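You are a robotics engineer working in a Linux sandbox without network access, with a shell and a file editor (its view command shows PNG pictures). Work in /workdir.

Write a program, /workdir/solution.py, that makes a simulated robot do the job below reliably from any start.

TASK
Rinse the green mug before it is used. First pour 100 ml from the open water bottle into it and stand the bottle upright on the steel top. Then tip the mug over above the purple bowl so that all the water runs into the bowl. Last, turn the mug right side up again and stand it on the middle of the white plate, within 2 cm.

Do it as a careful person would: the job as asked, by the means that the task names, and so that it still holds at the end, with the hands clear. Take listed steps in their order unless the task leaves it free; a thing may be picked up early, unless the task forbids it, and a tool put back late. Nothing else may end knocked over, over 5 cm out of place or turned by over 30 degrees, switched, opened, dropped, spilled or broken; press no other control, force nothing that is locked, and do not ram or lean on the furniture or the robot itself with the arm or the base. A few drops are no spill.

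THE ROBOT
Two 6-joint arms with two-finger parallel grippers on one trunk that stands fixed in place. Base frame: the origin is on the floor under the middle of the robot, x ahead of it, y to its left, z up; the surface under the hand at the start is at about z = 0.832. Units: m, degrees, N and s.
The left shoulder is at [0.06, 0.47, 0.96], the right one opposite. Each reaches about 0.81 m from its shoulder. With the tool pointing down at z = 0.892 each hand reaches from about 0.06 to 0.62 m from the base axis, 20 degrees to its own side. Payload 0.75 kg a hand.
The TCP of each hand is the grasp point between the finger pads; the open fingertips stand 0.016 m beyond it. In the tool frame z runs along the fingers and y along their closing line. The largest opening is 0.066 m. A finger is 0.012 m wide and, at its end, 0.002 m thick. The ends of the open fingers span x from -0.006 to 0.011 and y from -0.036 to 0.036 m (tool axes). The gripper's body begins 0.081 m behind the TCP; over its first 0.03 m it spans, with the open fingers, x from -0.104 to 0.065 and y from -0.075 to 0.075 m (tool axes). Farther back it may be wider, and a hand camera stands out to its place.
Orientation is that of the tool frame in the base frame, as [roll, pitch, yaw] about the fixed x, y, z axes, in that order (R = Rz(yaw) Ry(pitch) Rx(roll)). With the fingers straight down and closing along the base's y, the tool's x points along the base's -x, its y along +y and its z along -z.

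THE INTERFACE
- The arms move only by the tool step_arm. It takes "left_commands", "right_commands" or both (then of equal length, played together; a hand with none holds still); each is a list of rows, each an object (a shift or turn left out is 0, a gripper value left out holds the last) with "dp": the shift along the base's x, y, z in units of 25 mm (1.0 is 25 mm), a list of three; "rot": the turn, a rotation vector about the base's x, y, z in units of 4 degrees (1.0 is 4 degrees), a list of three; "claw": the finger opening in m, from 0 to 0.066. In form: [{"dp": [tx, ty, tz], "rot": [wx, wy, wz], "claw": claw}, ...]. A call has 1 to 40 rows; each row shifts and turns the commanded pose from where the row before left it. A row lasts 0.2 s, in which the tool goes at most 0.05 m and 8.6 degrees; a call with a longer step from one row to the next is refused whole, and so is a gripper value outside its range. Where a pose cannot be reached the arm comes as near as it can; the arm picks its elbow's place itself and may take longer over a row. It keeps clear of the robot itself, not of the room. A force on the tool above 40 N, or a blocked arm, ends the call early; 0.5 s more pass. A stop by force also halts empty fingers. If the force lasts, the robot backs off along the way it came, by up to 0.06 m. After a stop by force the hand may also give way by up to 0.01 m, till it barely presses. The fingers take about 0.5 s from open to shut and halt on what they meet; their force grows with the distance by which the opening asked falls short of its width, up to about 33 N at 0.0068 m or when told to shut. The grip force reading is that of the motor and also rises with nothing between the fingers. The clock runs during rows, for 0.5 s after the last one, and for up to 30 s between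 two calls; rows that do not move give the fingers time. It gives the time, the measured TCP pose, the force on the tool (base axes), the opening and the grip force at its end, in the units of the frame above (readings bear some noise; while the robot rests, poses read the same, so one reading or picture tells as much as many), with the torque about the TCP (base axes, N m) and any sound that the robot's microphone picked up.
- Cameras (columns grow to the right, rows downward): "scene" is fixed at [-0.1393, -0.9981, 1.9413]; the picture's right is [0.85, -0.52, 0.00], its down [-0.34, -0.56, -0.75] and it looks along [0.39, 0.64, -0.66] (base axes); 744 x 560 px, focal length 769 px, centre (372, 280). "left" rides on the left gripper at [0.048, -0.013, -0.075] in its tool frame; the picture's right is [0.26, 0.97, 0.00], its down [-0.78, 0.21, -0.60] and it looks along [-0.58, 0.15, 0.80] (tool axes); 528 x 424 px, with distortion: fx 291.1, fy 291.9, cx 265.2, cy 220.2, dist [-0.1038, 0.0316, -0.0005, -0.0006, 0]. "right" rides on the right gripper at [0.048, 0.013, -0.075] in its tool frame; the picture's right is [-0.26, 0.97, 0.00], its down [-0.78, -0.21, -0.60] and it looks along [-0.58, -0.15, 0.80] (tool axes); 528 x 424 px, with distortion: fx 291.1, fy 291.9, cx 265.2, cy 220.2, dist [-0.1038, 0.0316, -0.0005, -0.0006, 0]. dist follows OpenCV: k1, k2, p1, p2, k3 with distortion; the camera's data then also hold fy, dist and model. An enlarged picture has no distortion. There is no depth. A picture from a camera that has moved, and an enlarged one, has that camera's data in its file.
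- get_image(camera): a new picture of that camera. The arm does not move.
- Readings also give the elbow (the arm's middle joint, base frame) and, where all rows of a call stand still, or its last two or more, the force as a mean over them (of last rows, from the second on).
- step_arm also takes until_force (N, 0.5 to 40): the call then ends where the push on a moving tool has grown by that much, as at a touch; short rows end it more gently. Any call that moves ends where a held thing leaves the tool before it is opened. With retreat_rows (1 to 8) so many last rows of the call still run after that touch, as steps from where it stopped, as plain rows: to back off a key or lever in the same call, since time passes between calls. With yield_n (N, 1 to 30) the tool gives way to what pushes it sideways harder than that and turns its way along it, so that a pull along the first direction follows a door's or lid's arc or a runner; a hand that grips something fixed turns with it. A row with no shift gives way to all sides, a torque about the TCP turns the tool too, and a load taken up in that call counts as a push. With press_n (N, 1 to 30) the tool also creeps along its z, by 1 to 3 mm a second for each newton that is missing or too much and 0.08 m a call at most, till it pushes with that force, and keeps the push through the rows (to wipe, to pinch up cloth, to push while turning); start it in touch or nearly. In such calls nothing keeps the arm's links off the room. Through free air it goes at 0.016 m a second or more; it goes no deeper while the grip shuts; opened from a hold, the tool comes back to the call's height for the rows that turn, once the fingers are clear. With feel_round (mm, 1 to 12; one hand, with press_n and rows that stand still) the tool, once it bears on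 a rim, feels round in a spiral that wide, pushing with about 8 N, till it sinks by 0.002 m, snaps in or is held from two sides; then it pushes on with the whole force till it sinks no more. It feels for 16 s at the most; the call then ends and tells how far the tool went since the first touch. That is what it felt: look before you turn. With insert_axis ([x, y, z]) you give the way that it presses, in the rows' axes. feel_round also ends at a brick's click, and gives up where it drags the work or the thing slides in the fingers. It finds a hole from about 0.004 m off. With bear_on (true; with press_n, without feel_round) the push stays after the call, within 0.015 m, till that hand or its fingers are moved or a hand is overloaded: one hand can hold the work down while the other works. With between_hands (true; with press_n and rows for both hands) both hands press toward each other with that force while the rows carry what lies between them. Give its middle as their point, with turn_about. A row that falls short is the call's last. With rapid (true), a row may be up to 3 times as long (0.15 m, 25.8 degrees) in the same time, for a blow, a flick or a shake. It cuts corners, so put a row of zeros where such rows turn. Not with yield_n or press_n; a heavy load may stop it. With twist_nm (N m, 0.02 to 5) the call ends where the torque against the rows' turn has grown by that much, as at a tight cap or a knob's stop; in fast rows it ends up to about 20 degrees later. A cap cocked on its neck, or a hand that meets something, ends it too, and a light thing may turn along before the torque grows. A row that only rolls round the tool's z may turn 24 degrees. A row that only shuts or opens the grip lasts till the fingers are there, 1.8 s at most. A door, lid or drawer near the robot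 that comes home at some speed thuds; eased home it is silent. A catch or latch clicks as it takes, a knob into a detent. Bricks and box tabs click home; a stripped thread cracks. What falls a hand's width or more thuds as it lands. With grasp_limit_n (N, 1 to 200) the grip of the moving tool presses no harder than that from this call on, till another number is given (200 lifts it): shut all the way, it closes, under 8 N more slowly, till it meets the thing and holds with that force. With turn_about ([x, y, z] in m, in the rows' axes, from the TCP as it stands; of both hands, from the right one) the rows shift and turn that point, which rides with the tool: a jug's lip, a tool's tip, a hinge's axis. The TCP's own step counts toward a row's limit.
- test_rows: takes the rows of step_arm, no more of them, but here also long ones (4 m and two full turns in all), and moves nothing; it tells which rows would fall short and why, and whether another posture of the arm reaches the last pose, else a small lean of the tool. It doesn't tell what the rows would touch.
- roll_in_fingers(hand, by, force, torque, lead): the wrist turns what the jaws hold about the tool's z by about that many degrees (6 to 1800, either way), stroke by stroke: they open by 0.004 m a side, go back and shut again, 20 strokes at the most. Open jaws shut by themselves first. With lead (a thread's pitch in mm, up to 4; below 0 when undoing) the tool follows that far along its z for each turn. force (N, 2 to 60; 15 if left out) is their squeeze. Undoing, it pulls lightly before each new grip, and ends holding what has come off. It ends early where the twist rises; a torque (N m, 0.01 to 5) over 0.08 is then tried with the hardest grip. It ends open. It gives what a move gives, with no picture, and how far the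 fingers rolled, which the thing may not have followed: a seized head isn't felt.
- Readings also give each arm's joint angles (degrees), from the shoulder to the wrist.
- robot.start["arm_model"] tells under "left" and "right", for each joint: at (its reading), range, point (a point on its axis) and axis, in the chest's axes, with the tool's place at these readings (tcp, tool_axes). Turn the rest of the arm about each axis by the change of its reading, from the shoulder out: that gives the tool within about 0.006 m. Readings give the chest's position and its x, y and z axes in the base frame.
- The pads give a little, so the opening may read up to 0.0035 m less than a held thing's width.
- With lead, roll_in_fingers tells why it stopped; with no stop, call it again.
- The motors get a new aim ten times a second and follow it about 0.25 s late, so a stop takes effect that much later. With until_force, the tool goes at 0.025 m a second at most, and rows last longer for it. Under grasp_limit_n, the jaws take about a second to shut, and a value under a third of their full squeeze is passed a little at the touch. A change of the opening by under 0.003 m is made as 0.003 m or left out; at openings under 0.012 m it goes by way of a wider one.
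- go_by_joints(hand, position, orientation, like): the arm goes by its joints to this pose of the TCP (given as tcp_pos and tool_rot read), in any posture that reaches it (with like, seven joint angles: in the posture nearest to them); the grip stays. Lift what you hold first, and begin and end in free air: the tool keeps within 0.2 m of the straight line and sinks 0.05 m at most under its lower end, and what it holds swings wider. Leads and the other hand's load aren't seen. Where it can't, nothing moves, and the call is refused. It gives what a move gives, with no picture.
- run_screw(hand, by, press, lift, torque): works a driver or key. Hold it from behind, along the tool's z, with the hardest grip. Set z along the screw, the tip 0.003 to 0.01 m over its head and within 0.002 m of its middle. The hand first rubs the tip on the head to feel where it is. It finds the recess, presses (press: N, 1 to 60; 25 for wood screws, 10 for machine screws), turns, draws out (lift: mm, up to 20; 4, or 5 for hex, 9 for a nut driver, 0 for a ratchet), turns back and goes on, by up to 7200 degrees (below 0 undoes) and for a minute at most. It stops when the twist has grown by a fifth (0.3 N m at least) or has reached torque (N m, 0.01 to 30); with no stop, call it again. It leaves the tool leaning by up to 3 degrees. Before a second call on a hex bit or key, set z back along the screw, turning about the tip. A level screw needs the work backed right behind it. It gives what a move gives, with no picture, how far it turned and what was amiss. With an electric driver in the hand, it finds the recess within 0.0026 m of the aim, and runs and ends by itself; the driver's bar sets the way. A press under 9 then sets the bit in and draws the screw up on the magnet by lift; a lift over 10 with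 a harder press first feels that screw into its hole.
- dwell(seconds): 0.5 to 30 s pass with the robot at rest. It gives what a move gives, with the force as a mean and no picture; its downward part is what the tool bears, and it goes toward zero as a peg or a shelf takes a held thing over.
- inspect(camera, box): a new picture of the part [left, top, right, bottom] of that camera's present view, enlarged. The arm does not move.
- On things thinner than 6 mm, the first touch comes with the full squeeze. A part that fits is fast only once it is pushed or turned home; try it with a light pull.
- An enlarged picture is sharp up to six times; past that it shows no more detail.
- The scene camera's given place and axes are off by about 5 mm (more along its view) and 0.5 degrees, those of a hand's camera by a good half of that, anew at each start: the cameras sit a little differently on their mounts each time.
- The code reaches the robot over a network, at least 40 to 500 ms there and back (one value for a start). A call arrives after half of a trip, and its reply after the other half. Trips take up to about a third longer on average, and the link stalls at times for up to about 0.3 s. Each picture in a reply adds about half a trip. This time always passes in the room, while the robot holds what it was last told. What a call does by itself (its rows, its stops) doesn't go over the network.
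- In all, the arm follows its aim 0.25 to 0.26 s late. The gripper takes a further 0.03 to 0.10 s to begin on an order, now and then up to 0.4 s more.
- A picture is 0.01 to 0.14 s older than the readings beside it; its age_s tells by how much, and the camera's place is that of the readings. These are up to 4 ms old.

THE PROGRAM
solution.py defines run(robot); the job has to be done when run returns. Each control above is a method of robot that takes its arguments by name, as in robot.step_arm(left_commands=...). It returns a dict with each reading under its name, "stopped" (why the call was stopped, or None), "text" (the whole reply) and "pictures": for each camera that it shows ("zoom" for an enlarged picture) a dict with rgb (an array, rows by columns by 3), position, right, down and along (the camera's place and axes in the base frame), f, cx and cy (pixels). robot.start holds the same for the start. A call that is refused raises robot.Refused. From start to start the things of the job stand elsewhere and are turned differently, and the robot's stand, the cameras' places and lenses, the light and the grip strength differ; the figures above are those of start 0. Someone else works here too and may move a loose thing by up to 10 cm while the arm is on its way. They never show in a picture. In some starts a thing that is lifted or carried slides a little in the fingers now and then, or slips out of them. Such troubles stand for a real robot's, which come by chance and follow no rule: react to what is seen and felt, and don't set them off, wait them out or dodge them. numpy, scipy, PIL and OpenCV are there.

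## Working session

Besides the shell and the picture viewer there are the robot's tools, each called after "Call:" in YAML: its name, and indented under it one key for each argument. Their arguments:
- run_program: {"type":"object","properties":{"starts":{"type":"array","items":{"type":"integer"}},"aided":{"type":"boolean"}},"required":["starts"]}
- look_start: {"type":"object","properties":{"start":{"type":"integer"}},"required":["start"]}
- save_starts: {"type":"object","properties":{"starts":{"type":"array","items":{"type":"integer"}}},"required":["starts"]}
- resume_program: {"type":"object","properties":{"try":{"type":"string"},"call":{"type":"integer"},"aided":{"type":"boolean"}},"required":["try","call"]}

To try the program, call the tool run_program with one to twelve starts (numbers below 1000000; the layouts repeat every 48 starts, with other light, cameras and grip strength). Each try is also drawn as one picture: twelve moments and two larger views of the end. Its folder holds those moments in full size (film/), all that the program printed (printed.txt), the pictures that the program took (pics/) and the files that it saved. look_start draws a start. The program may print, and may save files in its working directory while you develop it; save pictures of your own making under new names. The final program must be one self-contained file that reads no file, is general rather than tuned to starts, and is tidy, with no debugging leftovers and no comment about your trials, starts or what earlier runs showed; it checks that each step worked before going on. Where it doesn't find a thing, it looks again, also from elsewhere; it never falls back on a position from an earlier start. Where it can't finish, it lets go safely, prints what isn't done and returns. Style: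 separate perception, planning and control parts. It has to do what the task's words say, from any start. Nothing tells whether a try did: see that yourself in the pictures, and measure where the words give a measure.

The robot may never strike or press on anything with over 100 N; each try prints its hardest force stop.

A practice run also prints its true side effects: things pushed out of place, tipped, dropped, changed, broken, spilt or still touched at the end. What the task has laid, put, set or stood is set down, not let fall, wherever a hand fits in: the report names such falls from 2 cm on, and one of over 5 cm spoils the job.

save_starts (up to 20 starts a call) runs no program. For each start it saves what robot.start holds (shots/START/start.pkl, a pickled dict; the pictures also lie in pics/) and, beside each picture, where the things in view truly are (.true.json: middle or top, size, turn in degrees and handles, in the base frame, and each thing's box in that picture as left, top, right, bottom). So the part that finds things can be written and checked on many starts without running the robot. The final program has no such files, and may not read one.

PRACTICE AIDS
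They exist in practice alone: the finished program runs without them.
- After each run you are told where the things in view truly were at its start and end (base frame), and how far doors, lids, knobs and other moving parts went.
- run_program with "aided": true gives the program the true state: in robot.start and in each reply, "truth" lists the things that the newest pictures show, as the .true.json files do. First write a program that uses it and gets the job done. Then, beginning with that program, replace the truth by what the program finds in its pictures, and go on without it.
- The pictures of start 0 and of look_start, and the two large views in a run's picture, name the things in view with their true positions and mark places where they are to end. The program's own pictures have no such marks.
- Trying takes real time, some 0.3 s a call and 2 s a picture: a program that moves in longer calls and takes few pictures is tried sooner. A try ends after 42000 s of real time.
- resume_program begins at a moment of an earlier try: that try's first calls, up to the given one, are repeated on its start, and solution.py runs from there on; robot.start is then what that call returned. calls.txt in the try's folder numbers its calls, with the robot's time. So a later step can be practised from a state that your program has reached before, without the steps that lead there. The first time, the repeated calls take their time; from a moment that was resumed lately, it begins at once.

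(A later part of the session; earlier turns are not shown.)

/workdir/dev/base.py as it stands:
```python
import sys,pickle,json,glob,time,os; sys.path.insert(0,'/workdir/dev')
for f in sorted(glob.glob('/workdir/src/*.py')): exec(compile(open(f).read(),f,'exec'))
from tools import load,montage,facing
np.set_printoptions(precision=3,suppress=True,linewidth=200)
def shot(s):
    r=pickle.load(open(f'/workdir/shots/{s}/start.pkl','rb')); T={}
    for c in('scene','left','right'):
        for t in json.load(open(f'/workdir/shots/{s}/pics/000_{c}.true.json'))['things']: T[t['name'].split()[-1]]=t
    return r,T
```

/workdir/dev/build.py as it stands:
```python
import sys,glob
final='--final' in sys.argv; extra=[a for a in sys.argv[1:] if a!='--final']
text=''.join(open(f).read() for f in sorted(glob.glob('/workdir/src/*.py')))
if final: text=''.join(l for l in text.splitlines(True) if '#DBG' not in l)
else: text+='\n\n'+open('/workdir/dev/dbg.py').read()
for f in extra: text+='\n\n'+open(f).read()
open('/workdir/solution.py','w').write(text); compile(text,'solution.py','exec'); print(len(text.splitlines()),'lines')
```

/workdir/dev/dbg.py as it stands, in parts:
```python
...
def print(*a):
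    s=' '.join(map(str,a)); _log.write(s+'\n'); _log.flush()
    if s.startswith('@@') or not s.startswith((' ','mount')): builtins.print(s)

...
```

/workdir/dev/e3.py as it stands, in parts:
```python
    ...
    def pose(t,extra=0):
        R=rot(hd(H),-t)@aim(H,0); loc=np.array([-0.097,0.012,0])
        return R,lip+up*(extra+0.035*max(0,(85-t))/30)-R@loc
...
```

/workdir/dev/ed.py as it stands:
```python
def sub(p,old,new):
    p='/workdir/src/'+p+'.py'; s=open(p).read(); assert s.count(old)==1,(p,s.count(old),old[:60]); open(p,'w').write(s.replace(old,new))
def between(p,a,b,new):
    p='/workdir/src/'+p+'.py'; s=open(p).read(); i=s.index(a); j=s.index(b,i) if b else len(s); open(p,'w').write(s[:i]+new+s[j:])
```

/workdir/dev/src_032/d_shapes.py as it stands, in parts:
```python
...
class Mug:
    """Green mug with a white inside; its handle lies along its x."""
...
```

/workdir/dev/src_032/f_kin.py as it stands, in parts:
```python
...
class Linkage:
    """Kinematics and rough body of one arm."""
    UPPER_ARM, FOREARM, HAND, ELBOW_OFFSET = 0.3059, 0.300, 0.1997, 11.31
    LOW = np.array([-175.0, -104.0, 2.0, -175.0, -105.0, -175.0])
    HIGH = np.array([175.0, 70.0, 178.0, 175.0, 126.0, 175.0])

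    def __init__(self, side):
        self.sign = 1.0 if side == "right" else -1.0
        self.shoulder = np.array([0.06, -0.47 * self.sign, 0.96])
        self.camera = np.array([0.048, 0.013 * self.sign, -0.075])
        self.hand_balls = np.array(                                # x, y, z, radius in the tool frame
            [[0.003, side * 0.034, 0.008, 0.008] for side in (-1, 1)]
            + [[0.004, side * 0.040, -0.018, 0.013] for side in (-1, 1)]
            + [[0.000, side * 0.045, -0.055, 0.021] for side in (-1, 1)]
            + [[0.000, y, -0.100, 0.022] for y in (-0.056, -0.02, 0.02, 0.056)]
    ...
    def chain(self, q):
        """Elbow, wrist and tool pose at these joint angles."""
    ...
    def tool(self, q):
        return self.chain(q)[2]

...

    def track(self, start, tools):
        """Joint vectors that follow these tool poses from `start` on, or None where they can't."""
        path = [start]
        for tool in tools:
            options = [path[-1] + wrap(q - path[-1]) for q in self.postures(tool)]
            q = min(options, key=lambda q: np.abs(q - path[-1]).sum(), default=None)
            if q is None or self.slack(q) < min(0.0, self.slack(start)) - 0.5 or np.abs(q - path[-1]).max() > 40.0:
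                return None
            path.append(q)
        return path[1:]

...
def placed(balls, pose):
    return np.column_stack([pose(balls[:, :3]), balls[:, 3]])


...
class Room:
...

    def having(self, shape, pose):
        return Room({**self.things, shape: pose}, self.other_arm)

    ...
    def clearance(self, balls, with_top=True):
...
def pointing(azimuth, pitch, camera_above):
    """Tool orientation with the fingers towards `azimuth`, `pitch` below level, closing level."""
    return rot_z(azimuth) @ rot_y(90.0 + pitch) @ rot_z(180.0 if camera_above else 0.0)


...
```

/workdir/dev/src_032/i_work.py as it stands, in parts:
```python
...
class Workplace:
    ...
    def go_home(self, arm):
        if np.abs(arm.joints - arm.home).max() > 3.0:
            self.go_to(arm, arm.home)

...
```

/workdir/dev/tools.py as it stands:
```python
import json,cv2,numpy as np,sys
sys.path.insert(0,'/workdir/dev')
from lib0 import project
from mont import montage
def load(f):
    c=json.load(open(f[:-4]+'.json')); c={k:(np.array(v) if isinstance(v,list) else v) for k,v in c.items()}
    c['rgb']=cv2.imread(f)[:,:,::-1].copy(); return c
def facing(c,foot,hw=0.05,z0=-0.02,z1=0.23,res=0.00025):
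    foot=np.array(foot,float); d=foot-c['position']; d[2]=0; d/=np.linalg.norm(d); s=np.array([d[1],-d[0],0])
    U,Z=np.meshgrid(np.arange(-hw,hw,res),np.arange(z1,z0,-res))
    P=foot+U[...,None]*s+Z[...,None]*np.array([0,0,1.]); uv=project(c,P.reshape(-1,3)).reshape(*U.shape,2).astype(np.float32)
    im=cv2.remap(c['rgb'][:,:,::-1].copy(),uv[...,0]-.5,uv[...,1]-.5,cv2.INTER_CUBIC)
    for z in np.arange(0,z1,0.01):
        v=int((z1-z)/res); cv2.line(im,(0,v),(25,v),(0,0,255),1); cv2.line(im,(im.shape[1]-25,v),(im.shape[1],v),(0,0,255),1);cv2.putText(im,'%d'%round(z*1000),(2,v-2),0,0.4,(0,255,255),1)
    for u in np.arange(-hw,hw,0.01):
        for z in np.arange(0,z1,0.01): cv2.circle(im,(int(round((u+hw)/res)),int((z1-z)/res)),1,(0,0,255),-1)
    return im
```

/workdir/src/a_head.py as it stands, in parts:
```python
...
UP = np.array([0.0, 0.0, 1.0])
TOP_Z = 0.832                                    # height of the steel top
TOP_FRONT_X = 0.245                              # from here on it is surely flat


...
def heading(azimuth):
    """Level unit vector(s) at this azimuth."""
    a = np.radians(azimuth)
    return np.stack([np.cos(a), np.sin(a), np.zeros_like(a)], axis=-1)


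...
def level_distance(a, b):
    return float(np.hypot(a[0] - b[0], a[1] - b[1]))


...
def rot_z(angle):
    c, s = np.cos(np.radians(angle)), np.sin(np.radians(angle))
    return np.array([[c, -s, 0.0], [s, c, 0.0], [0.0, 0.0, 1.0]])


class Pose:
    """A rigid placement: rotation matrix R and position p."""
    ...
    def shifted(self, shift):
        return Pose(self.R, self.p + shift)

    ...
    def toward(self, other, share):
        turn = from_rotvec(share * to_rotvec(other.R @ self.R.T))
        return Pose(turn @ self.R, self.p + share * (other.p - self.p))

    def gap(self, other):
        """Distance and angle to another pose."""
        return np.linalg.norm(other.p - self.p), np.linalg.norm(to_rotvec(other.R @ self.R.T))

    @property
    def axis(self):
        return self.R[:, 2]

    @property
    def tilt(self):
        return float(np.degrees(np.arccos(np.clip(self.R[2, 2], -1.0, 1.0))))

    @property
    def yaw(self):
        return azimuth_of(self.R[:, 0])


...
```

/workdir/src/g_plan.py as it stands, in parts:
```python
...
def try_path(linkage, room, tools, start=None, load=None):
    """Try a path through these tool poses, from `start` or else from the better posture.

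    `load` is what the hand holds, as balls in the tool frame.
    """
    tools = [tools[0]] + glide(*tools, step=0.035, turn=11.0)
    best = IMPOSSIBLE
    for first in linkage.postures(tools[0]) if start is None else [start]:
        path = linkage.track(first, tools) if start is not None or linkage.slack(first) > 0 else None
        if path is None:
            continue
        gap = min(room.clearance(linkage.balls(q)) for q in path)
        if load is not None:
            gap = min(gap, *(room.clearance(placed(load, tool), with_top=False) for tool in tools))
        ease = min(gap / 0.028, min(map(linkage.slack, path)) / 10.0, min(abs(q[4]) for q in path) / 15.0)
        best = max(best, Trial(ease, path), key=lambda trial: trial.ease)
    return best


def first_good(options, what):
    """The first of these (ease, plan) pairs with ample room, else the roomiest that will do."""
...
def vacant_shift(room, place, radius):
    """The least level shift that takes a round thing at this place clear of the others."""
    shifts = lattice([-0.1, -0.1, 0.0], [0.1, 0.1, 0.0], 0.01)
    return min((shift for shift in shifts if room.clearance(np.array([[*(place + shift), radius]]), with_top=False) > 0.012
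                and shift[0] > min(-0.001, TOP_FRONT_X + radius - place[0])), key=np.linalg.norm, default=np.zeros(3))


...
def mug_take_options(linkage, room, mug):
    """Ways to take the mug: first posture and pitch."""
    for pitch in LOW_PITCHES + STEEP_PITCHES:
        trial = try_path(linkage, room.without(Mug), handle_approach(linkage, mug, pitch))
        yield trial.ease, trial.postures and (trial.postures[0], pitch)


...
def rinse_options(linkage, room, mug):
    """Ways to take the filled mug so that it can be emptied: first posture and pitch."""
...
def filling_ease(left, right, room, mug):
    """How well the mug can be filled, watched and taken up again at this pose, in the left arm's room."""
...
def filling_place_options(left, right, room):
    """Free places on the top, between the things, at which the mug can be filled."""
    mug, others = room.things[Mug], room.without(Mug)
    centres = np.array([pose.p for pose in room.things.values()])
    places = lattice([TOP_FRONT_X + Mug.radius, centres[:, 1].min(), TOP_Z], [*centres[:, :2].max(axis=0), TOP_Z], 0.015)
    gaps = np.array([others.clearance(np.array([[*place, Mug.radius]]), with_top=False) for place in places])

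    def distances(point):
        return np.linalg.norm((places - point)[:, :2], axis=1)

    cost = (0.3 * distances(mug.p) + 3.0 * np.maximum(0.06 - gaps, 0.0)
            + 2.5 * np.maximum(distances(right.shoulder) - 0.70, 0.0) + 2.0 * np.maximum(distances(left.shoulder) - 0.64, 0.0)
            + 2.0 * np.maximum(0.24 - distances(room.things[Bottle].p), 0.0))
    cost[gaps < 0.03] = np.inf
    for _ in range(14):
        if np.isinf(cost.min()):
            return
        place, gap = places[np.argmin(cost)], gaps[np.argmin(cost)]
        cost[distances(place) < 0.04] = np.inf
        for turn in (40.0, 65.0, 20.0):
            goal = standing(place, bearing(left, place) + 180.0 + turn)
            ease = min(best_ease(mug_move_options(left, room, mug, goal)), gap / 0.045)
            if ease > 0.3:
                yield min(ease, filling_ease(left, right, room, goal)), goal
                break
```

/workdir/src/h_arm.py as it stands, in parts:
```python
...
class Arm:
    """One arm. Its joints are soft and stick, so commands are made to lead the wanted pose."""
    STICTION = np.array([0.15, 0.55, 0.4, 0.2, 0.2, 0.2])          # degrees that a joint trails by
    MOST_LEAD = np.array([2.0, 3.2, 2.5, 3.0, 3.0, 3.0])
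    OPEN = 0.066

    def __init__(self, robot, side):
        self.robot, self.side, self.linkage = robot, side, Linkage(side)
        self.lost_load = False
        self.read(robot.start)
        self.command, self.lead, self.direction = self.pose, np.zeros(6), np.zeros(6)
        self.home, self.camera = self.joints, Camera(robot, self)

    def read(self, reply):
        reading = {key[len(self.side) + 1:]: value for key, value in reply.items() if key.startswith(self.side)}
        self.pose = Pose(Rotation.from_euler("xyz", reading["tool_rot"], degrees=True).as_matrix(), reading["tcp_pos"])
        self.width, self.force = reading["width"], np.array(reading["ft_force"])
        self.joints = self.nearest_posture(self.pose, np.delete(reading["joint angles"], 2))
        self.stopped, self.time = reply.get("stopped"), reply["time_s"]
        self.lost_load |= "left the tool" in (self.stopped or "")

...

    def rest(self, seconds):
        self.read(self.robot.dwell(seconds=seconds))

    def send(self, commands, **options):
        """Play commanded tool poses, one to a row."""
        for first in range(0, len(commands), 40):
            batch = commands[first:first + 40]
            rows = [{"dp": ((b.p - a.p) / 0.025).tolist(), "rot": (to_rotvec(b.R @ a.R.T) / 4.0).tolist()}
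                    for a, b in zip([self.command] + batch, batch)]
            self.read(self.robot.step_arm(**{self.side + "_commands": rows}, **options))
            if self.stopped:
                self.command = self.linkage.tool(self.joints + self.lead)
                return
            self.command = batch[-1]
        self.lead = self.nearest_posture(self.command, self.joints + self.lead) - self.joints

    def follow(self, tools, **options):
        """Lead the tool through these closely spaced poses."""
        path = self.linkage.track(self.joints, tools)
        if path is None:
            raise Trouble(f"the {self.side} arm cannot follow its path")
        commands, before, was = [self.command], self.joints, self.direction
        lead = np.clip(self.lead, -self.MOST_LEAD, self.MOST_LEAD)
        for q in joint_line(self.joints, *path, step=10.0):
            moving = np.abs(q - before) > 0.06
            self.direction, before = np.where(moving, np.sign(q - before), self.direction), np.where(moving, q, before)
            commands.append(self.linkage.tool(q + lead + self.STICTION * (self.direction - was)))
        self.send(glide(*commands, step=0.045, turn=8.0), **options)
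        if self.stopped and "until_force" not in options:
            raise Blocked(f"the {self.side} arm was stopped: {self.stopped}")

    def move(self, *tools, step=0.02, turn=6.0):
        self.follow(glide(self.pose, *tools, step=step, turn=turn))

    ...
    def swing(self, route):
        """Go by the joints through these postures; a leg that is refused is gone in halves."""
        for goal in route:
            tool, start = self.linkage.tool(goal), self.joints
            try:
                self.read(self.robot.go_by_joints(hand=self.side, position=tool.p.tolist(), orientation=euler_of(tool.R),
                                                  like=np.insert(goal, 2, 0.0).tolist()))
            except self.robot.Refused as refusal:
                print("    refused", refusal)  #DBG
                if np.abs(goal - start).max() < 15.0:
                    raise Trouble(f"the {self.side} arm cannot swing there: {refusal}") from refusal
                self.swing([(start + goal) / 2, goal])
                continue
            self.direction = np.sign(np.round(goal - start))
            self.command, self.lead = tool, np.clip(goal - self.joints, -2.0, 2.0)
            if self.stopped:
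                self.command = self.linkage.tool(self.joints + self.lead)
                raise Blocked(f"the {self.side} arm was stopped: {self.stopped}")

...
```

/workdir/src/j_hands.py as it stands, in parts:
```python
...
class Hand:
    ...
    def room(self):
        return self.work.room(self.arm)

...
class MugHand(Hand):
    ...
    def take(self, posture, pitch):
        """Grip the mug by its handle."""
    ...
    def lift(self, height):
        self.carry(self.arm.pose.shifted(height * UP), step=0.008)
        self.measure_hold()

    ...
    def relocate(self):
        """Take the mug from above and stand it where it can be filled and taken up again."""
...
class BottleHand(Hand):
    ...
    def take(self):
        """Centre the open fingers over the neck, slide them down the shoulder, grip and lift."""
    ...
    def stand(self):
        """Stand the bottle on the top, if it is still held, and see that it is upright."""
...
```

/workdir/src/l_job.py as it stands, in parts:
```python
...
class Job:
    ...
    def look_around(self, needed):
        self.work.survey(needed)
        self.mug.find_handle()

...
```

Call:
run_program:
  starts: [9,10,11,13,15]
  aided: true

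```text
start 9: the program ran to its end; ended at 256 s after 203 calls; force stops 0; side effects: mug tipped; spilled 29 ml or g; mug is still touched; something was spilt; picture: runs/033_start9/film.png
truly, at the start (base frame, m): sparkling water bottle middle [0.335, -0.413, 0.938], turned 90.0 degrees; mug middle [0.33, 0.098, 0.879], turned -90.0 degrees; steel draining top top [0.54, -0.06, 0.832], turned -90.0 degrees; purple mixing bowl middle [0.567, 0.199, 0.879], turned -112.0 degrees; dinner plate middle [0.37, -0.113, 0.844], turned -90.0 degrees; lid middle [0.48, -0.3, 0.838], turned -90.0 degrees
truly, at the end (base frame, m): sparkling water bottle middle [0.334, -0.414, 0.938], turned 90.0 degrees; mug middle [0.605, -0.009, 1.097], turned 130.0 degrees; steel draining top top [0.54, -0.06, 0.832], turned -90.0 degrees; purple mixing bowl middle [0.567, 0.199, 0.879], turned -112.0 degrees; dinner plate middle [0.37, -0.113, 0.844], turned -90.0 degrees; blue peeler middle [0.877, -0.198, 0.995], turned -90.0 degrees; lid middle [0.48, -0.3, 0.838], turned -90.0 degrees
@@ measured 32.3 0.152 13.83
The job is done.
@@ dump at [ 0.62  -0.06   0.832] 0.12195140732885257

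start 10: the program ran to its end; ended at 223 s after 228 calls; force stops 0; side effects: mug is still touched; picture: runs/033_start10/film.png
truly, at the start (base frame, m): sparkling water bottle middle [0.31, -0.385, 0.938], turned -94.0 degrees; mug middle [0.383, 0.303, 0.879], turned -90.0 degrees; purple mixing bowl middle [0.732, 0.21, 0.879], turned -154.0 degrees; dinner plate middle [0.43, -0.005, 0.844], turned 89.0 degrees; lid middle [0.48, -0.25, 0.838], turned -90.0 degrees
truly, at the end (base frame, m): sparkling water bottle middle [0.312, -0.38, 0.938], turned -83.0 degrees; mug middle [0.276, 0.197, 1.012], turned 171.0 degrees; purple mixing bowl middle [0.732, 0.21, 0.879], turned -154.0 degrees; dinner plate middle [0.43, -0.005, 0.844], turned 89.0 degrees; lid middle [0.48, -0.25, 0.838], turned -90.0 degrees
@@ measured 170.5 0.165 50.87
The job is done.

start 11: the program ran to its end; ended at 501 s after 372 calls; force stops 9, the hardest at 41 N; side effects: water tipped; mug tipped; spilled 225 ml or g; mug is still touched; water was dropped, not set down; something was spilt; picture: runs/033_start11/film.png
truly, at the start (base frame, m): sparkling water bottle middle [0.299, -0.211, 0.938], turned 12.0 degrees; mug middle [0.244, 0.313, 0.88], turned -90.0 degrees; steel draining top top [0.54, -0.01, 0.832], turned -90.0 degrees; purple mixing bowl middle [0.695, 0.158, 0.879], turned -54.0 degrees; dinner plate middle [0.358, 0.058, 0.844], turned 164.0 degrees; lid middle [0.48, -0.25, 0.838], turned -90.0 degrees
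truly, at the end (base frame, m): sparkling water bottle middle [0.404, 0.327, 0.864], turned 171.0 degrees; mug middle [0.467, 0.421, 1.122], turned 168.0 degrees; steel draining top top [0.54, -0.01, 0.832], turned -90.0 degrees; purple mixing bowl middle [0.695, 0.158, 0.879], turned -54.0 degrees; dinner plate middle [0.358, 0.058, 0.844], turned 164.0 degrees; lid middle [0.48, -0.25, 0.838], turned -90.0 degrees
Trouble while trying to pour 100 ml into the mug: the right arm was stopped: stopped in row 3 (right hand): the force on the tool passed its limit at 40 N (the readings are from after the stop); the commanded pose is now the measured one
Trouble while trying to put the bottle down: the right arm was stopped: stopped in row 2 (right hand): the force on the tool passed its limit at 41 N (the readings are from after the stop); the commanded pose is now the measured one
Trouble while trying to put the bottle down: the right arm was stopped: stopped in row 5 (right hand): the force on the tool passed its limit at 40 N (the readings are from after the stop); the commanded pose is now the measured one
Trouble while trying to pour 100 ml into the mug: the right arm was stopped: stopped in row 3 (right hand): the force on the tool passed its limit at 40 N (the readings are from after the stop); the commanded pose is now the measured one
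Trouble while trying to put the bottle down: the right arm was stopped: stopped in row 9 (right hand): the force on the tool passed its limit at 40 N (the readings are from after the stop); the commanded pose is now the measured one
Trouble while trying to pour 100 ml into the mug: the right arm was stopped: stopped in row 3 (right hand): the force on the tool passed its limit at 40 N (the readings are from after the stop); the commanded pose is now the measured one
Trouble while trying to put the bottle down: the right arm was stopped: stopped in row 8 (right hand): the force on the tool passed its limit at 40 N (the readings are from after the stop); the commanded pose is now the measured one
Trouble while trying to put the bottle down: the right arm was stopped: stopped in row 7 (right hand): the force on the tool passed its limit at 40 N (the readings are from after the stop); the commanded pose is now the measured one
Trouble while trying to put the bottle down: the right arm was stopped: stopped in row 7 (right hand): the force on the tool passed its limit at 40 N (the readings are from after the stop); the commanded pose is now the measured one
Trouble while trying to look around: the bottle was not found
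Trouble while trying to look around: the bottle was not found
Not done: pour 100 ml into the mug; stand the bottle on the top
@@ dump at [0.48  0.4   0.832] 0.18384142469455095

start 13: the program ran to its end; ended at 204 s after 180 calls; force stops 0; side effects: mug tipped; spilled 163 ml or g; mug is still touched; something was spilt; picture: runs/033_start13/film.png
truly, at the start (base frame, m): sparkling water bottle middle [0.27, -0.176, 0.938], turned 103.0 degrees; mug middle [0.258, 0.254, 0.879], turned -90.0 degrees; steel draining top top [0.54, 0.09, 0.832], turned -90.0 degrees; purple mixing bowl middle [0.771, 0.364, 0.879], turned 118.0 degrees; dinner plate middle [0.392, 0.033, 0.844], turned -91.0 degrees; tap spout middle [0.733, -0.569, 1.132], turned to 0.0 degrees (shut 0.0, open -50.0)
truly, at the end (base frame, m): sparkling water bottle middle [0.272, -0.174, 0.938], turned 107.0 degrees; mug middle [0.463, 0.343, 1.131], turned 155.0 degrees; steel draining top top [0.54, 0.09, 0.832], turned -90.0 degrees; purple mixing bowl middle [0.771, 0.364, 0.879], turned 118.0 degrees; dinner plate middle [0.392, 0.033, 0.844], turned -91.0 degrees; tap spout middle [0.733, -0.569, 1.132], turned to 0.0 degrees (shut 0.0, open -50.0)
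truly, parts that move: tap spout turns from 0 (shut) to -50 (open) degrees: 0 at the start, 0 to 0 on the way, 0 at the end
@@ measured 168.1 0.169 50.23
The job is done.
@@ dump at [0.48  0.34  0.832] 0.17505246167213095

start 15: the program ran to its end; ended at 164 s after 154 calls; force stops 0; side effects: mug tipped; spilled 24 ml or g; mug is still touched; something was spilt; picture: runs/033_start15/film.png
truly, at the start (base frame, m): sparkling water bottle middle [0.3, -0.323, 0.938], turned 135.0 degrees; mug middle [0.298, 0.231, 0.879], turned -90.0 degrees; steel draining top top [0.54, -0.01, 0.832], turned -90.0 degrees; purple mixing bowl middle [0.692, 0.181, 0.879], turned 26.0 degrees; dinner plate middle [0.37, 0.004, 0.844], turned -90.0 degrees; lid middle [0.48, -0.25, 0.838], turned -90.0 degrees
truly, at the end (base frame, m): sparkling water bottle middle [0.304, -0.324, 0.938], turned 141.0 degrees; mug middle [0.426, 0.279, 1.13], turned 145.0 degrees; steel draining top top [0.54, -0.01, 0.832], turned -90.0 degrees; purple mixing bowl middle [0.692, 0.181, 0.879], turned 26.0 degrees; dinner plate middle [0.37, 0.004, 0.844], turned -90.0 degrees; lid middle [0.48, -0.25, 0.838], turned -90.0 degrees
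@@ measured 36.1 0.152 14.87
The job is done.
@@ dump at [0.44  0.28  0.832] 0.14461631158669186
```

```bash
cd /workdir && grep -n -B14 -A5 -m1 "Trouble" runs/033_start11/log.txt | cut -c1-200; ls runs/033_start11/film; grep -n "stop" runs/033_start11/calls.txt | head -12 | cut -c1-100; sed -n 76,96p runs/033_start11/calls.txt | tr '\n' ';'
```

```text
67-    settled right [-0.9 -0.1  0.5] 0.3 0 lead [ 0.1 -0.   0.1  0.  -0.1  0.2]
68-  gripped 0.0587
69-    track bottle grip 96 err [-3. 18.  7.] tilt 0 0 z 0.939 w 0.0587
70-    track bottle carry 99 err [-3. 19.  7.] tilt 3 1 z 0.993 w 0.0578
71-  sight left mug 0 0.77 1.0 fit [0.2886 0.2745 0.8409] 3.3 1.0 0.4
72-    plan pour 1.1
73-    track bottle carry 108 err [-16.  14.   4.] tilt 3 0 z 1.009 w 0.0578
74-    track bottle carry 113 err [-18.  14.   4.] tilt 45 44 z 1.001 w 0.058
75-    settled right [ 1.8 -0.4  0.3] 0.9 0 lead [ 0.2 -1.1 -1.1 -0.4  0.7 -0.9]
76-  sight left bottle 0 0.61 1.0 fit [0.4031 0.1797 0.9344] 46.0 0.78 2.7
77-  aim 45.0 [-29.148   15.9997  -0.2693]
78-    settled right [  0.7   1.2 -20.6] 1.8 3 lead [-0.3 -4.9 -0.7 -1.2  0.4  0.5]
79-  sight left bottle 0 0.66 1.0 fit [0.4345 0.159  0.9082] 46.5 0.95 2.1
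80-  aim 45.0 [ 7.6741 -0.3368 -6.1089]
81:Trouble while trying to pour 100 ml into the mug: the right arm was stopped: stopped in row 3 (right hand): the force on the tool passed its limit at 40 N (the readings are from after the stop); th
82-  sight scene plate 0 0.77 1.0 fit [0.3522 0.0621 0.834 ] 0.6 0.99 0.8
83-  sight scene bowl 0 0.95 1.0 fit [0.6824 0.1591 0.8388] 0.6 1.0 0.8
84-    settled right [  1.9   0.9 -41.7] 4.0 3 lead [-0.3 -4.9 -0.7 -1.2  0.4  0.5]
85-    track bottle hover 143 err [-2. 19.  5.] tilt 14 3 z 0.945 w 0.0578
86-Trouble while trying to put the bottle down: the right arm was stopped: stopped in row 2 (right hand): the force on the tool passed its limit at 41 N (the readings are from after the stop); the com
00_0s.png
01_28s.png
02_85s.png
03_159s.png
04_222s.png
05_264s.png
06_302s.png
07_353s.png
08_385s.png
09_414s.png
10_443s.png
11_501s.png
76 84.2 s step_arm;77 84.7 s inspect;78 87.0 s step_arm;79 87.4 s inspect;80 88.8 s step_arm;81 89.9 s step_arm;82 90.3 s inspect;83 94.3 s step_arm;84 96.2 s step_arm;85 96.6 s get_image;86 99.3 s step_arm;87 99.8 s get_image;88 100.4 s get_image;89 101.1 s inspect;90 108.0 s step_arm;91 108.5 s get_image;92 109.1 s inspect;93 113.0 s step_arm;94 113.4 s get_image;95 114.0 s get_image;96 114.7 s inspect;
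```

View /workdir/runs/029_start11/film/10_116s.png

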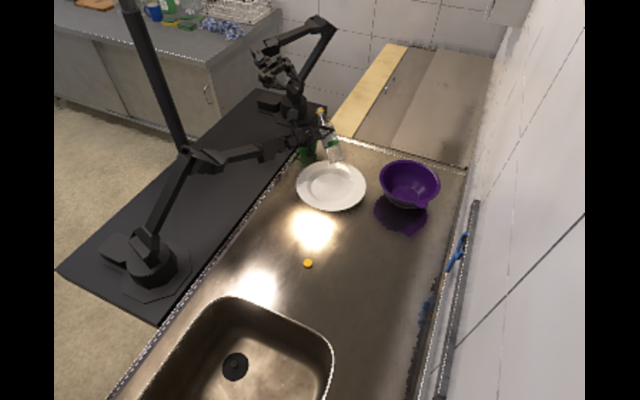

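```bash
cd /workdir && python3 - <<'EOF'
import sys; sys.path.insert(0,'/workdir/dev')
from ed import *
sub('h_arm','''            if self.stopped:
                self.command = self.linkage.tool(self.joints + self.lead)
                return
''','''            if self.stopped:
                self.command, self.lead = self.pose, np.zeros(6)
                return
''')
sub('h_arm','''                self.command = self.linkage.tool(self.joints + self.lead)
                raise''','''                self.command, self.lead = self.pose, np.zeros(6)
                raise''')
EOF
cat > dev/p6.py <<'EOF'
def sweep(arm,az,z,rs,above,tag,pitch=0.):
    out=[]; L=arm.linkage
    for r in rs:
        R=rot_z(-20*L.sign)@pointing(az,pitch,above)
        T=Pose(R,L.shoulder*[1,1,0]+r*heading(az)+z*UP+L.HAND*R[:,2])
        try:
            arm.move(Pose(arm.pose.R,[*arm.pose.p[:2],max(T.p[2],arm.pose.p[2])]),T) if r==rs[0] else arm.move(T)
            q0=arm.joints.copy(); c=q0+arm.lead; c0=arm.command
            for k in range(14):
                c[1]-=.5; arm.send([L.tool(c)])
                if arm.stopped or arm.joints[1]<q0[1]-.6: break
            out.append('%.2f/%.2f/q%.0f: %.1f(%.1f) F%.0f%s |'%(r,level_distance(T.p,L.shoulder),q0[1],c[1]-arm.joints[1],arm.joints[1]-q0[1],arm.force[2],' STOP' if arm.stopped else ''))
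            if arm.stopped: break
            arm.send([c0])
        except Exception as e: out.append('%.2f:%s'%(r,str(e)[:30])); break
    print('@@',arm.side,tag,*out)
def run(robot):
    job=Job(robot); w=job.work; h=job.mug
    job.look_around((Bottle,Mug,Bowl,Plate))
    posture,pitch=first_good(mug_take_options(h.linkage,h.room(),w.things[Mug]),'t')
    if filling_ease(h.linkage,w.right.linkage,h.room(),w.things[Mug])<.6: h.relocate()
    h.take(*first_good(rinse_options(h.linkage,h.room(),w.things[Mug]),'take')); h.lift(0.14)
    job.bottle.take(); w.right.move(w.right.pose.shifted(.06*UP))
    sweep(w.right,35.,1.06,(.38,.42,.45,.48,.50,.52,.55,.57),False,'bottle')
    sweep(w.left,-20.,1.17,(.35,.42,.45,.48,.50,.52,.54,.555),True,'mug',40.)
EOF
python3 dev/build.py dev/p6.py
```

```text
1924 lines
```

Call:
run_program:
  starts: [11,13,2]
  aided: true

```text
start 11: the program crashed; ended at 78 s after 67 calls; force stops 0; side effects: mug is still touched; picture: runs/034_start11/film.png
truly, at the start (base frame, m): sparkling water bottle middle [0.299, -0.211, 0.938], turned 12.0 degrees; mug middle [0.244, 0.313, 0.88], turned -90.0 degrees; steel draining top top [0.54, -0.01, 0.832], turned -90.0 degrees; purple mixing bowl middle [0.695, 0.158, 0.879], turned -54.0 degrees; dinner plate middle [0.358, 0.058, 0.844], turned 164.0 degrees; lid middle [0.48, -0.25, 0.838], turned -90.0 degrees
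truly, at the end (base frame, m): sparkling water bottle middle [0.299, -0.211, 0.938], turned 12.0 degrees; mug middle [0.265, 0.283, 1.016], turned 176.0 degrees; steel draining top top [0.54, -0.01, 0.832], turned -90.0 degrees; purple mixing bowl middle [0.695, 0.158, 0.879], turned -54.0 degrees; dinner plate middle [0.358, 0.058, 0.844], turned 164.0 degrees; lid middle [0.48, -0.25, 0.838], turned -90.0 degrees
Traceback (most recent call last):
  File "solution.py", line 1922, in run
    job.bottle.take(); w.right.move(w.right.pose.shifted(.06*UP))
    ~~~~~~~~~~~~~~~^^
  File "solution.py", line 1628, in take
    posture, azimuth = first_good(bottle_options(self.linkage, self.room()), "take the bottle")
                       ~~~~~~~~~~^^^^^^^^^^^^^^^^^^^^^^^^^^^^^^^^^^^^^^^^^^^^^^^^^^^^^^^^^^^^^^
  File "solution.py", line 832, in first_good
    raise Trouble(f"found no way to {what}")
<run_path>.Trouble: found no way to take the bottle

start 13: the program crashed; ended at 31 s after 32 calls; force stops 0; side effects: mug is still touched; picture: runs/034_start13/film.png
truly, at the start (base frame, m): sparkling water bottle middle [0.27, -0.176, 0.938], turned 103.0 degrees; mug middle [0.258, 0.254, 0.879], turned -90.0 degrees; steel draining top top [0.54, 0.09, 0.832], turned -90.0 degrees; purple mixing bowl middle [0.771, 0.364, 0.879], turned 118.0 degrees; dinner plate middle [0.392, 0.033, 0.844], turned -91.0 degrees; tap spout middle [0.733, -0.569, 1.132], turned to 0.0 degrees (shut 0.0, open -50.0)
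truly, at the end (base frame, m): sparkling water bottle middle [0.27, -0.176, 0.938], turned 103.0 degrees; mug middle [0.26, 0.256, 1.014], turned -88.0 degrees; steel draining top top [0.54, 0.09, 0.832], turned -90.0 degrees; purple mixing bowl middle [0.771, 0.364, 0.879], turned 118.0 degrees; dinner plate middle [0.392, 0.033, 0.844], turned -91.0 degrees; tap spout middle [0.733, -0.569, 1.132], turned to 0.0 degrees (shut 0.0, open -50.0)
truly, parts that move: tap spout turns from 0 (shut) to -50 (open) degrees: 0 at the start, 0 to 0 on the way, 0 at the end
Traceback (most recent call last):
  File "solution.py", line 1922, in run
    job.bottle.take(); w.right.move(w.right.pose.shifted(.06*UP))
    ~~~~~~~~~~~~~~~^^
  File "solution.py", line 1628, in take
    posture, azimuth = first_good(bottle_options(self.linkage, self.room()), "take the bottle")
                       ~~~~~~~~~~^^^^^^^^^^^^^^^^^^^^^^^^^^^^^^^^^^^^^^^^^^^^^^^^^^^^^^^^^^^^^^
  File "solution.py", line 832, in first_good
    raise Trouble(f"found no way to {what}")
<run_path>.Trouble: found no way to take the bottle

start 2: the program crashed; ended at 67 s after 72 calls; force stops 0; side effects: mug is still touched; picture: runs/034_start2/film.png
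truly, at the start (base frame, m): sparkling water bottle middle [0.36, -0.284, 0.938], turned 69.0 degrees; mug middle [0.388, 0.311, 0.879], turned -90.0 degrees; steel draining top top [0.59, -0.01, 0.832], turned -90.0 degrees; purple mixing bowl middle [0.736, 0.289, 0.879], turned -169.0 degrees; dinner plate middle [0.42, 0.09, 0.844], turned -90.0 degrees; lid middle [0.53, -0.25, 0.838], turned -90.0 degrees
truly, at the end (base frame, m): sparkling water bottle middle [0.36, -0.284, 0.938], turned 69.0 degrees; mug middle [0.262, 0.293, 1.019], turned -179.0 degrees; steel draining top top [0.59, -0.01, 0.832], turned -90.0 degrees; purple mixing bowl middle [0.736, 0.289, 0.879], turned -169.0 degrees; dinner plate middle [0.42, 0.09, 0.844], turned -90.0 degrees; lid middle [0.53, -0.25, 0.838], turned -90.0 degrees
Traceback (most recent call last):
  File "solution.py", line 1922, in run
    job.bottle.take(); w.right.move(w.right.pose.shifted(.06*UP))
    ~~~~~~~~~~~~~~~^^
  File "solution.py", line 1628, in take
    posture, azimuth = first_good(bottle_options(self.linkage, self.room()), "take the bottle")
                       ~~~~~~~~~~^^^^^^^^^^^^^^^^^^^^^^^^^^^^^^^^^^^^^^^^^^^^^^^^^^^^^^^^^^^^^^
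  File "solution.py", line 832, in first_good
    raise Trouble(f"found no way to {what}")
<run_path>.Trouble: found no way to take the bottle
```

```bash
cd /workdir && cat > /tmp/q.py <<'EOF'
exec(open('/workdir/dev/base.py').read())
rows=[]
for s in range(48):
    r,T=shot(s); tx=T['top']['centre'][0] if 'top' in T and 'centre' in T['top'] else (T['top']['top'][0] if 'top' in T else T['lid']['centre'][0]+.06 if 'lid' in T else np.nan)
    rows.append([s,tx,T['mug']['centre'][0]-.039,T['bottle']['centre'][0]-.032,T['plate']['centre'][0]-.134])
rows=np.array(rows)
for tx in np.unique(rows[:,1].round(2)):
    m=np.isclose(rows[:,1].round(2),tx,equal_nan=True); print(tx,rows[m,0].astype(int),'min front',rows[m,2:].min(axis=0),'per-start',np.sort(rows[m,2:].min(axis=1)).round(2))
print(shot(2)[1]['top'])
EOF
python3 /tmp/q.py; python3 - <<'EOF'
s=open('/workdir/dev/p6.py').read()
s=s.replace("""    h.take(*first_good(rinse_options(h.linkage,h.room(),w.things[Mug]),'take')); h.lift(0.14)
    job.bottle.take(); w.right.move(w.right.pose.shifted(.06*UP))
""","""    w.go_home(w.left); job.bottle.take(); w.right.move(w.right.pose.shifted(.06*UP))
    h.take(*first_good(rinse_options(h.linkage,h.room(),w.things[Mug]),'take')); h.lift(0.14)
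""")
open('/workdir/dev/p6.py','w').write(s)
EOF
python3 dev/build.py dev/p6.py
```

```text
0.54 [ 0  1  3  4  5  6  7  8  9 10 11 12 13 14 15 16 17 18 19 20 21 23 24 25 26 28 30 32 34 35 36 37 39 40 41 42 43 45] min front [0.205 0.225 0.183] per-start [0.18 0.18 0.19 0.19 0.19 0.2  0.2  0.2  0.21 0.21 0.21 0.22 0.22 0.22 0.23 0.23 0.23 0.23 0.24 0.24 0.24 0.24 0.24 0.24 0.24 0.25 0.26 0.26 0.27 0.28 0.28 0.29 0.3  0.3  0.3  0.31 0.32 0.33]
0.59 [ 2 22 27 29 31 33 38 44 46 47] min front [0.291 0.261 0.238] per-start [0.24 0.25 0.26 0.27 0.27 0.29 0.29 0.29 0.29 0.31]
{'name': 'steel draining top', 'top': [0.59, -0.01, 0.832], 'size': [0.76, 0.62], 'yaw': -90.0}
1924 lines
```

Call:
run_program:
  starts: [11,13,2]
  aided: true

```text
start 11: the program ran to its end; ended at 269 s after 217 calls; force stops 1, the hardest at 40 N; side effects: water is still touched; mug is still touched; picture: runs/035_start11/film.png
truly, at the start (base frame, m): sparkling water bottle middle [0.299, -0.211, 0.938], turned 12.0 degrees; mug middle [0.244, 0.313, 0.88], turned -90.0 degrees; steel draining top top [0.54, -0.01, 0.832], turned -90.0 degrees; purple mixing bowl middle [0.695, 0.158, 0.879], turned -54.0 degrees; dinner plate middle [0.358, 0.058, 0.844], turned 164.0 degrees; lid middle [0.48, -0.25, 0.838], turned -90.0 degrees
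truly, at the end (base frame, m): sparkling water bottle middle [0.654, -0.116, 1.058], turned 36.0 degrees; mug middle [0.767, 0.274, 1.047], turned 176.0 degrees; purple mixing bowl middle [0.695, 0.158, 0.879], turned -54.0 degrees; dinner plate middle [0.358, 0.058, 0.844], turned 164.0 degrees; blue peeler middle [0.877, -0.148, 0.995], turned -90.0 degrees; lid middle [0.48, -0.25, 0.838], turned -90.0 degrees
@@ right bottle 0.38/0.57/q15: -2.9(-1.1) F-13 | 0.42/0.61/q21: -3.4(-1.0) F-12 | 0.45/0.64/q26: -3.6(-0.9) F-11 | 0.48/0.67/q31: -3.5(-0.8) F-12 | 0.50/0.69/q35: -3.7(-0.9) F-14 | 0.50:row 1 steps farther than a row
@@ left mug 0.35/0.50/q0: -2.5(-1.1) F-4 | 0.42/0.57/q13: -3.0(-0.9) F-8 | 0.45/0.60/q19: -3.2(-1.1) F-8 | 0.48/0.63/q25: -3.4(-0.9) F-8 | 0.50/0.65/q30: -3.7(-0.7) F-9 | 0.52/0.67/q35: -3.6(-0.9) F-0 | 0.54/0.69/q41: -3.9(-0.8) F-11 | 0.56/0.70/q46: -5.6(-0.7) F2 STOP |

start 13: the program ran to its end; ended at 208 s after 181 calls; force stops 0; side effects: water is still touched; mug is still touched; picture: runs/035_start13/film.png
truly, at the start (base frame, m): sparkling water bottle middle [0.27, -0.176, 0.938], turned 103.0 degrees; mug middle [0.258, 0.254, 0.879], turned -90.0 degrees; steel draining top top [0.54, 0.09, 0.832], turned -90.0 degrees; purple mixing bowl middle [0.771, 0.364, 0.879], turned 118.0 degrees; dinner plate middle [0.392, 0.033, 0.844], turned -91.0 degrees; tap spout middle [0.733, -0.569, 1.132], turned to 0.0 degrees (shut 0.0, open -50.0)
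truly, at the end (base frame, m): sparkling water bottle middle [0.698, -0.096, 1.059], turned 121.0 degrees; mug middle [0.755, 0.279, 1.062], turned 179.0 degrees; steel draining top top [0.54, 0.09, 0.832], turned -90.0 degrees; purple mixing bowl middle [0.771, 0.364, 0.879], turned 118.0 degrees; dinner plate middle [0.392, 0.033, 0.844], turned -91.0 degrees; blue peeler middle [0.877, -0.048, 0.995], turned -90.0 degrees; lid middle [0.48, -0.15, 0.838], turned -90.0 degrees
truly, parts that move: tap spout turns from 0 (shut) to -50 (open) degrees: 0 at the start, 0 to 0 on the way, 0 at the end
@@ right bottle 0.38/0.57/q15: -2.9(-1.1) F-12 | 0.42/0.61/q21: -3.1(-0.8) F-10 | 0.45/0.64/q26: -3.3(-0.8) F-9 | 0.48/0.67/q32: -3.5(-1.0) F-13 | 0.50/0.69/q35: -3.8(-0.8) F-12 | 0.52/0.71/q39: -3.5(-1.0) F-11 | 0.55/0.74/q46: -3.8(-0.9) F-10 | 0.55:row 1 steps farther than a row
@@ left mug 0.35/0.50/q-0: -2.3(-0.7) F-2 | 0.42/0.57/q13: -3.0(-0.7) F-6 | 0.45/0.60/q19: -3.3(-1.0) F-11 | 0.48/0.63/q25: -3.6(-1.0) F-6 | 0.50/0.65/q29: -3.7(-0.6) F-10 | 0.52/0.67/q35: -3.7(-1.0) F-6 | 0.54/0.69/q40: -3.9(-1.0) F-6 | 0.54:row 1 steps farther than a row

start 2: the program crashed; ended at 21 s after 25 calls; force stops 0; side effects: none; picture: runs/035_start2/film.png
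truly, at the start (base frame, m): sparkling water bottle middle [0.36, -0.284, 0.938], turned 69.0 degrees; mug middle [0.388, 0.311, 0.879], turned -90.0 degrees; steel draining top top [0.59, -0.01, 0.832], turned -90.0 degrees; purple mixing bowl middle [0.736, 0.289, 0.879], turned -169.0 degrees; dinner plate middle [0.42, 0.09, 0.844], turned -90.0 degrees; lid middle [0.53, -0.25, 0.838], turned -90.0 degrees
truly, at the end (base frame, m): sparkling water bottle middle [0.36, -0.284, 0.938], turned 69.0 degrees; mug middle [0.314, 0.319, 0.88], turned -90.0 degrees; steel draining top top [0.59, -0.01, 0.832], turned -90.0 degrees; purple mixing bowl middle [0.736, 0.289, 0.879], turned -169.0 degrees; dinner plate middle [0.42, 0.09, 0.844], turned -90.0 degrees; wok middle [0.393, 0.187, 0.583], turned 162.0 degrees; lid middle [0.53, -0.25, 0.838], turned -90.0 degrees
Traceback (most recent call last):
  File "solution.py", line 1920, in run
    if filling_ease(h.linkage,w.right.linkage,h.room(),w.things[Mug])<.6: h.relocate()
                                                                          ~~~~~~~~~~^^
  File "solution.py", line 1545, in relocate
    self.take(posture, pitch)
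    ~~~~~~~~~^^^^^^^^^^^^^^^^
  File "solution.py", line 1516, in take
    seen = self.close_in(mug, lambda pose: handle_approach(self.linkage, pose, pitch), sight, (0.06, 0.012, 0.006, 0.0035))
  File "solution.py", line 1419, in close_in
    raise Lost(f"the {self.shape.name} is not where it was")
<run_path>.Lost: the mug is not where it was
```

```bash
cd /workdir && cat > dev/e7.py <<'EOF'
import sys; sys.path.insert(0,'/workdir/dev')
from ed import *
sub('a_head','''TOP_FRONT_X = 0.245                              # from here on it is surely flat
''','')
sub('f_kin','''    def having(self''','''    @property
    def front_x(self):
        """From here on the top is surely flat: far enough from the robot, or behind where things stand."""
        return min([0.28] + [pose.p[0] - min(shape.radius, 0.11) + 0.03 for shape, pose in self.things.items()])

    def having(self''')
sub('g_plan','TOP_FRONT_X + radius','room.front_x + radius')
sub('g_plan','[TOP_FRONT_X + Mug.radius,','[room.front_x + Mug.radius,')
sub('f_kin','''    def track(self''','''    def lever(self, q):
        """How far from the shoulder the weight of arm and load acts."""
        _, wrist, tool = self.chain(q)
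        return level_distance(self.shoulder, wrist + 0.35 * (tool.p - wrist))

    def track(self''')
sub('f_kin','''    HIGH = np.array([175.0, 70.0, 178.0, 175.0, 126.0, 175.0])
''','''    HIGH = np.array([175.0, 70.0, 178.0, 175.0, 126.0, 175.0])
    LONGEST_LEVER = 0.575                        # beyond it the shoulder cannot raise a load
''')
between('g_plan','''        if load is not None:
            gap = min''','        best = max(best, Trial','''        ease = min(gap / 0.028, min(map(linkage.slack, path)) / 10.0, min(abs(q[4]) for q in path) / 15.0)
        if load is not None:
            ease = min(ease, min(room.clearance(placed(load, tool), with_top=False) for tool in tools) / 0.028,
                       (linkage.LONGEST_LEVER - max(map(linkage.lever, path))) / 0.05)
''')
sub('g_plan','2.5 * np.maximum(distances(right.shoulder) - 0.70, 0.0)','5.0 * np.maximum(distances(right.shoulder) - 0.66, 0.0)')
# lead model
sub('h_arm','''    STICTION = np.array([0.15, 0.55, 0.4, 0.2, 0.2, 0.2])          # degrees that a joint trails by
    MOST_LEAD = np.array([2.0, 3.2, 2.5, 3.0, 3.0, 3.0])
''','''    MOST_LEAD = np.array([2.0, 3.8, 2.5, 3.0, 3.0, 3.0])           # degrees, joint by joint
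''')
sub('h_arm','''    def rest(self''','''    def stiction(self, q):
        """Degrees that each joint trails its command by, in the direction it last moved."""
        return np.array([0.15, 2.3 * max(self.linkage.lever(q), 0.25), 0.4, 0.2, 0.2, 0.2]) * self.direction

    def note_stop(self):
        """After a stop the robot's command is the measured pose, and the shoulder sags against its friction."""
        self.command, self.lead, self.direction = self.pose, np.zeros(6), np.eye(6)[1]

    def rest(self''')
s=open('/workdir/src/h_arm.py').read().replace('                self.command, self.lead = self.pose, np.zeros(6)\n','                self.note_stop()\n'); open('/workdir/src/h_arm.py','w').write(s)
sub('h_arm','''        commands, before, was = [self.command], self.joints, self.direction
        lead = np.clip(self.lead, -self.MOST_LEAD, self.MOST_LEAD)
''','''        commands, before = [self.command], self.joints
        sag = np.clip(self.lead, -self.MOST_LEAD, self.MOST_LEAD) - self.stiction(before)
''')
sub('h_arm','q + lead + self.STICTION * (self.direction - was)','q + sag + self.stiction(q)')
sub('h_arm','np.clip(goal - self.joints, -2.0, 2.0)','goal - self.joints')
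EOF
python3 dev/e7.py && (python3 dev/t3.py 'range(0,48,2)' > /tmp/a.txt & python3 dev/t3.py 'range(1,48,2)' > /tmp/b.txt; wait; cat /tmp/a.txt /tmp/b.txt | sort -n)
```

```text
0 [0.281 0.113] 0.62 0.093 (85.0, 0.025) -54 40.0 place 0.88/13 move 0.88/10 8s
1 [0.284 0.155] 0.66 0.053 (65.0, 0.06) -18 40.0 rinse 0.38/18 1s
2 ['place -1.00/4']
3 [0.555 0.002] 0.68 0.045 (45.0, 0.06) 69 40.0 place 0.55/3 move 0.55/10 bot 0.47/6 pour 0.60/5 rinse 0.60/18 4s
4 [0.303 0.189] 0.7 0.037 (65.0, 0.06) 67 40.0 place 0.59/6 bot 0.59/6 pour 0.59/5 rinse 0.82/18 3s
5 ['place -1.00/3']
6 [0.334 0.125] 0.66 0.065 (65.0, 0.06) -50 40.0 1s
7 [0.319 0.138] 0.66 0.053 (65.0, 0.06) -41 40.0 1s
8 [0.317 0.161] 0.68 0.043 (65.0, 0.06) -39 40.0 place 0.94/9 3s
9 [0.334 0.127] 0.66 0.071 (85.0, 0.025) -48 40.0 1s
10 [0.319 0.17 ] 0.69 0.035 (65.0, 0.06) -41 40.0 place 0.76/5 bot 0.83/3 pour 0.83/5 rinse 0.85/18 2s
11 [0.559 0.005] 0.69 0.036 (45.0, 0.13) 77 40.0 place 0.53/2 move 0.53/10 bot 0.51/6 pour 0.51/5 rinse 0.60/18 3s
12 [ 0.454 -0.06 ] 0.57 0.038 (45.0, 0.06) -11 47.0 place 0.83/7 move 0.94/10 rinse 0.87/18 6s
13 ['place -1.00/3']
14 [0.287 0.152] 0.66 0.053 (65.0, 0.06) -20 40.0 rinse 0.35/18 2s
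15 ['place -1.00/3']
16 [0.29  0.183] 0.69 0.045 (65.0, 0.06) -34 40.0 place 0.79/8 bot 0.79/3 pour 0.79/5 3s
17 [0.289 0.146] 0.66 0.052 (65.0, 0.06) -28 40.0 1s
18 [0.519 0.062] 0.7 0.033 (65.0, 0.06) -39 47.0 place 0.58/3 move 0.71/10 bot 0.54/3 pour 0.54/5 rinse 0.80/18 3s
19 [0.319 0.161] 0.68 0.043 (65.0, 0.06) -32 40.0 place 0.94/8 3s
20 ['place -1.00/2']
21 [0.295 0.144] 0.66 0.068 (65.0, 0.06) -13 40.0 1s
22 [ 0.319 -0.075] 0.47 0.033 (55.0, 0.06) 72 40.0 place 0.70/1 rinse 0.51/12 2s
23 ['place -1.00/3']
24 [0.319 0.144] 0.67 0.044 (65.0, 0.06) -24 40.0 rinse 0.33/18 1s
25 ['place -1.00/3']
26 ['place -1.00/4']
27 [0.319 0.195] 0.71 0.041 (65.0, 0.06) 65 40.0 place 0.36/5 bot 0.36/6 pour 0.36/5 rinse 0.67/18 3s
28 [0.52  0.031] 0.68 0.032 (45.0, 0.06) -28 47.0 place 0.66/8 move 0.66/10 rinse 0.75/18 7s
29 [0.319 0.151] 0.67 0.035 (65.0, 0.06) 52 40.0 place 0.75/11 2s
30 ['place -1.00/1']
31 ['place -1.00/4']
32 ['place -1.00/5']
33 [0.319 0.143] 0.67 0.044 (65.0, 0.06) -40 40.0 rinse 0.63/18 2s
34 [0.277 0.17 ] 0.68 0.032 (65.0, 0.06) -11 40.0 place 0.69/6 3s
35 [0.319 0.139] 0.66 0.044 (65.0, 0.06) 50 40.0 rinse 0.58/18 3s
36 [0.276 0.15 ] 0.66 0.059 (65.0, 0.06) -31 40.0 1s
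37 [0.319 0.146] 0.67 0.049 (65.0, 0.06) -47 40.0 rinse 0.90/18 2s
38 ['place -1.00/3']
39 [0.319 0.169] 0.69 0.044 (65.0, 0.06) -37 40.0 place 0.84/8 bot 0.84/6 pour 0.84/5 3s
40 [0.286 0.174] 0.68 0.043 (65.0, 0.06) -38 40.0 place 0.93/4 3s
41 ['place -1.00/2']
42 [0.3  0.17] 0.68 0.032 (65.0, 0.06) -22 40.0 place 0.69/5 3s
43 [0.309 0.155] 0.67 0.035 (65.0, 0.06) -10 40.0 place 0.75/8 rinse 0.74/18 3s
44 ['place -1.00/3']
45 [0.298 0.17 ] 0.68 0.033 (65.0, 0.06) 60 40.0 place 0.71/5 rinse 0.70/18 2s
46 ['place -1.00/2']
47 [0.319 0.129] 0.65 0.066 (70.0, 0.06) 55 40.0 1s
```

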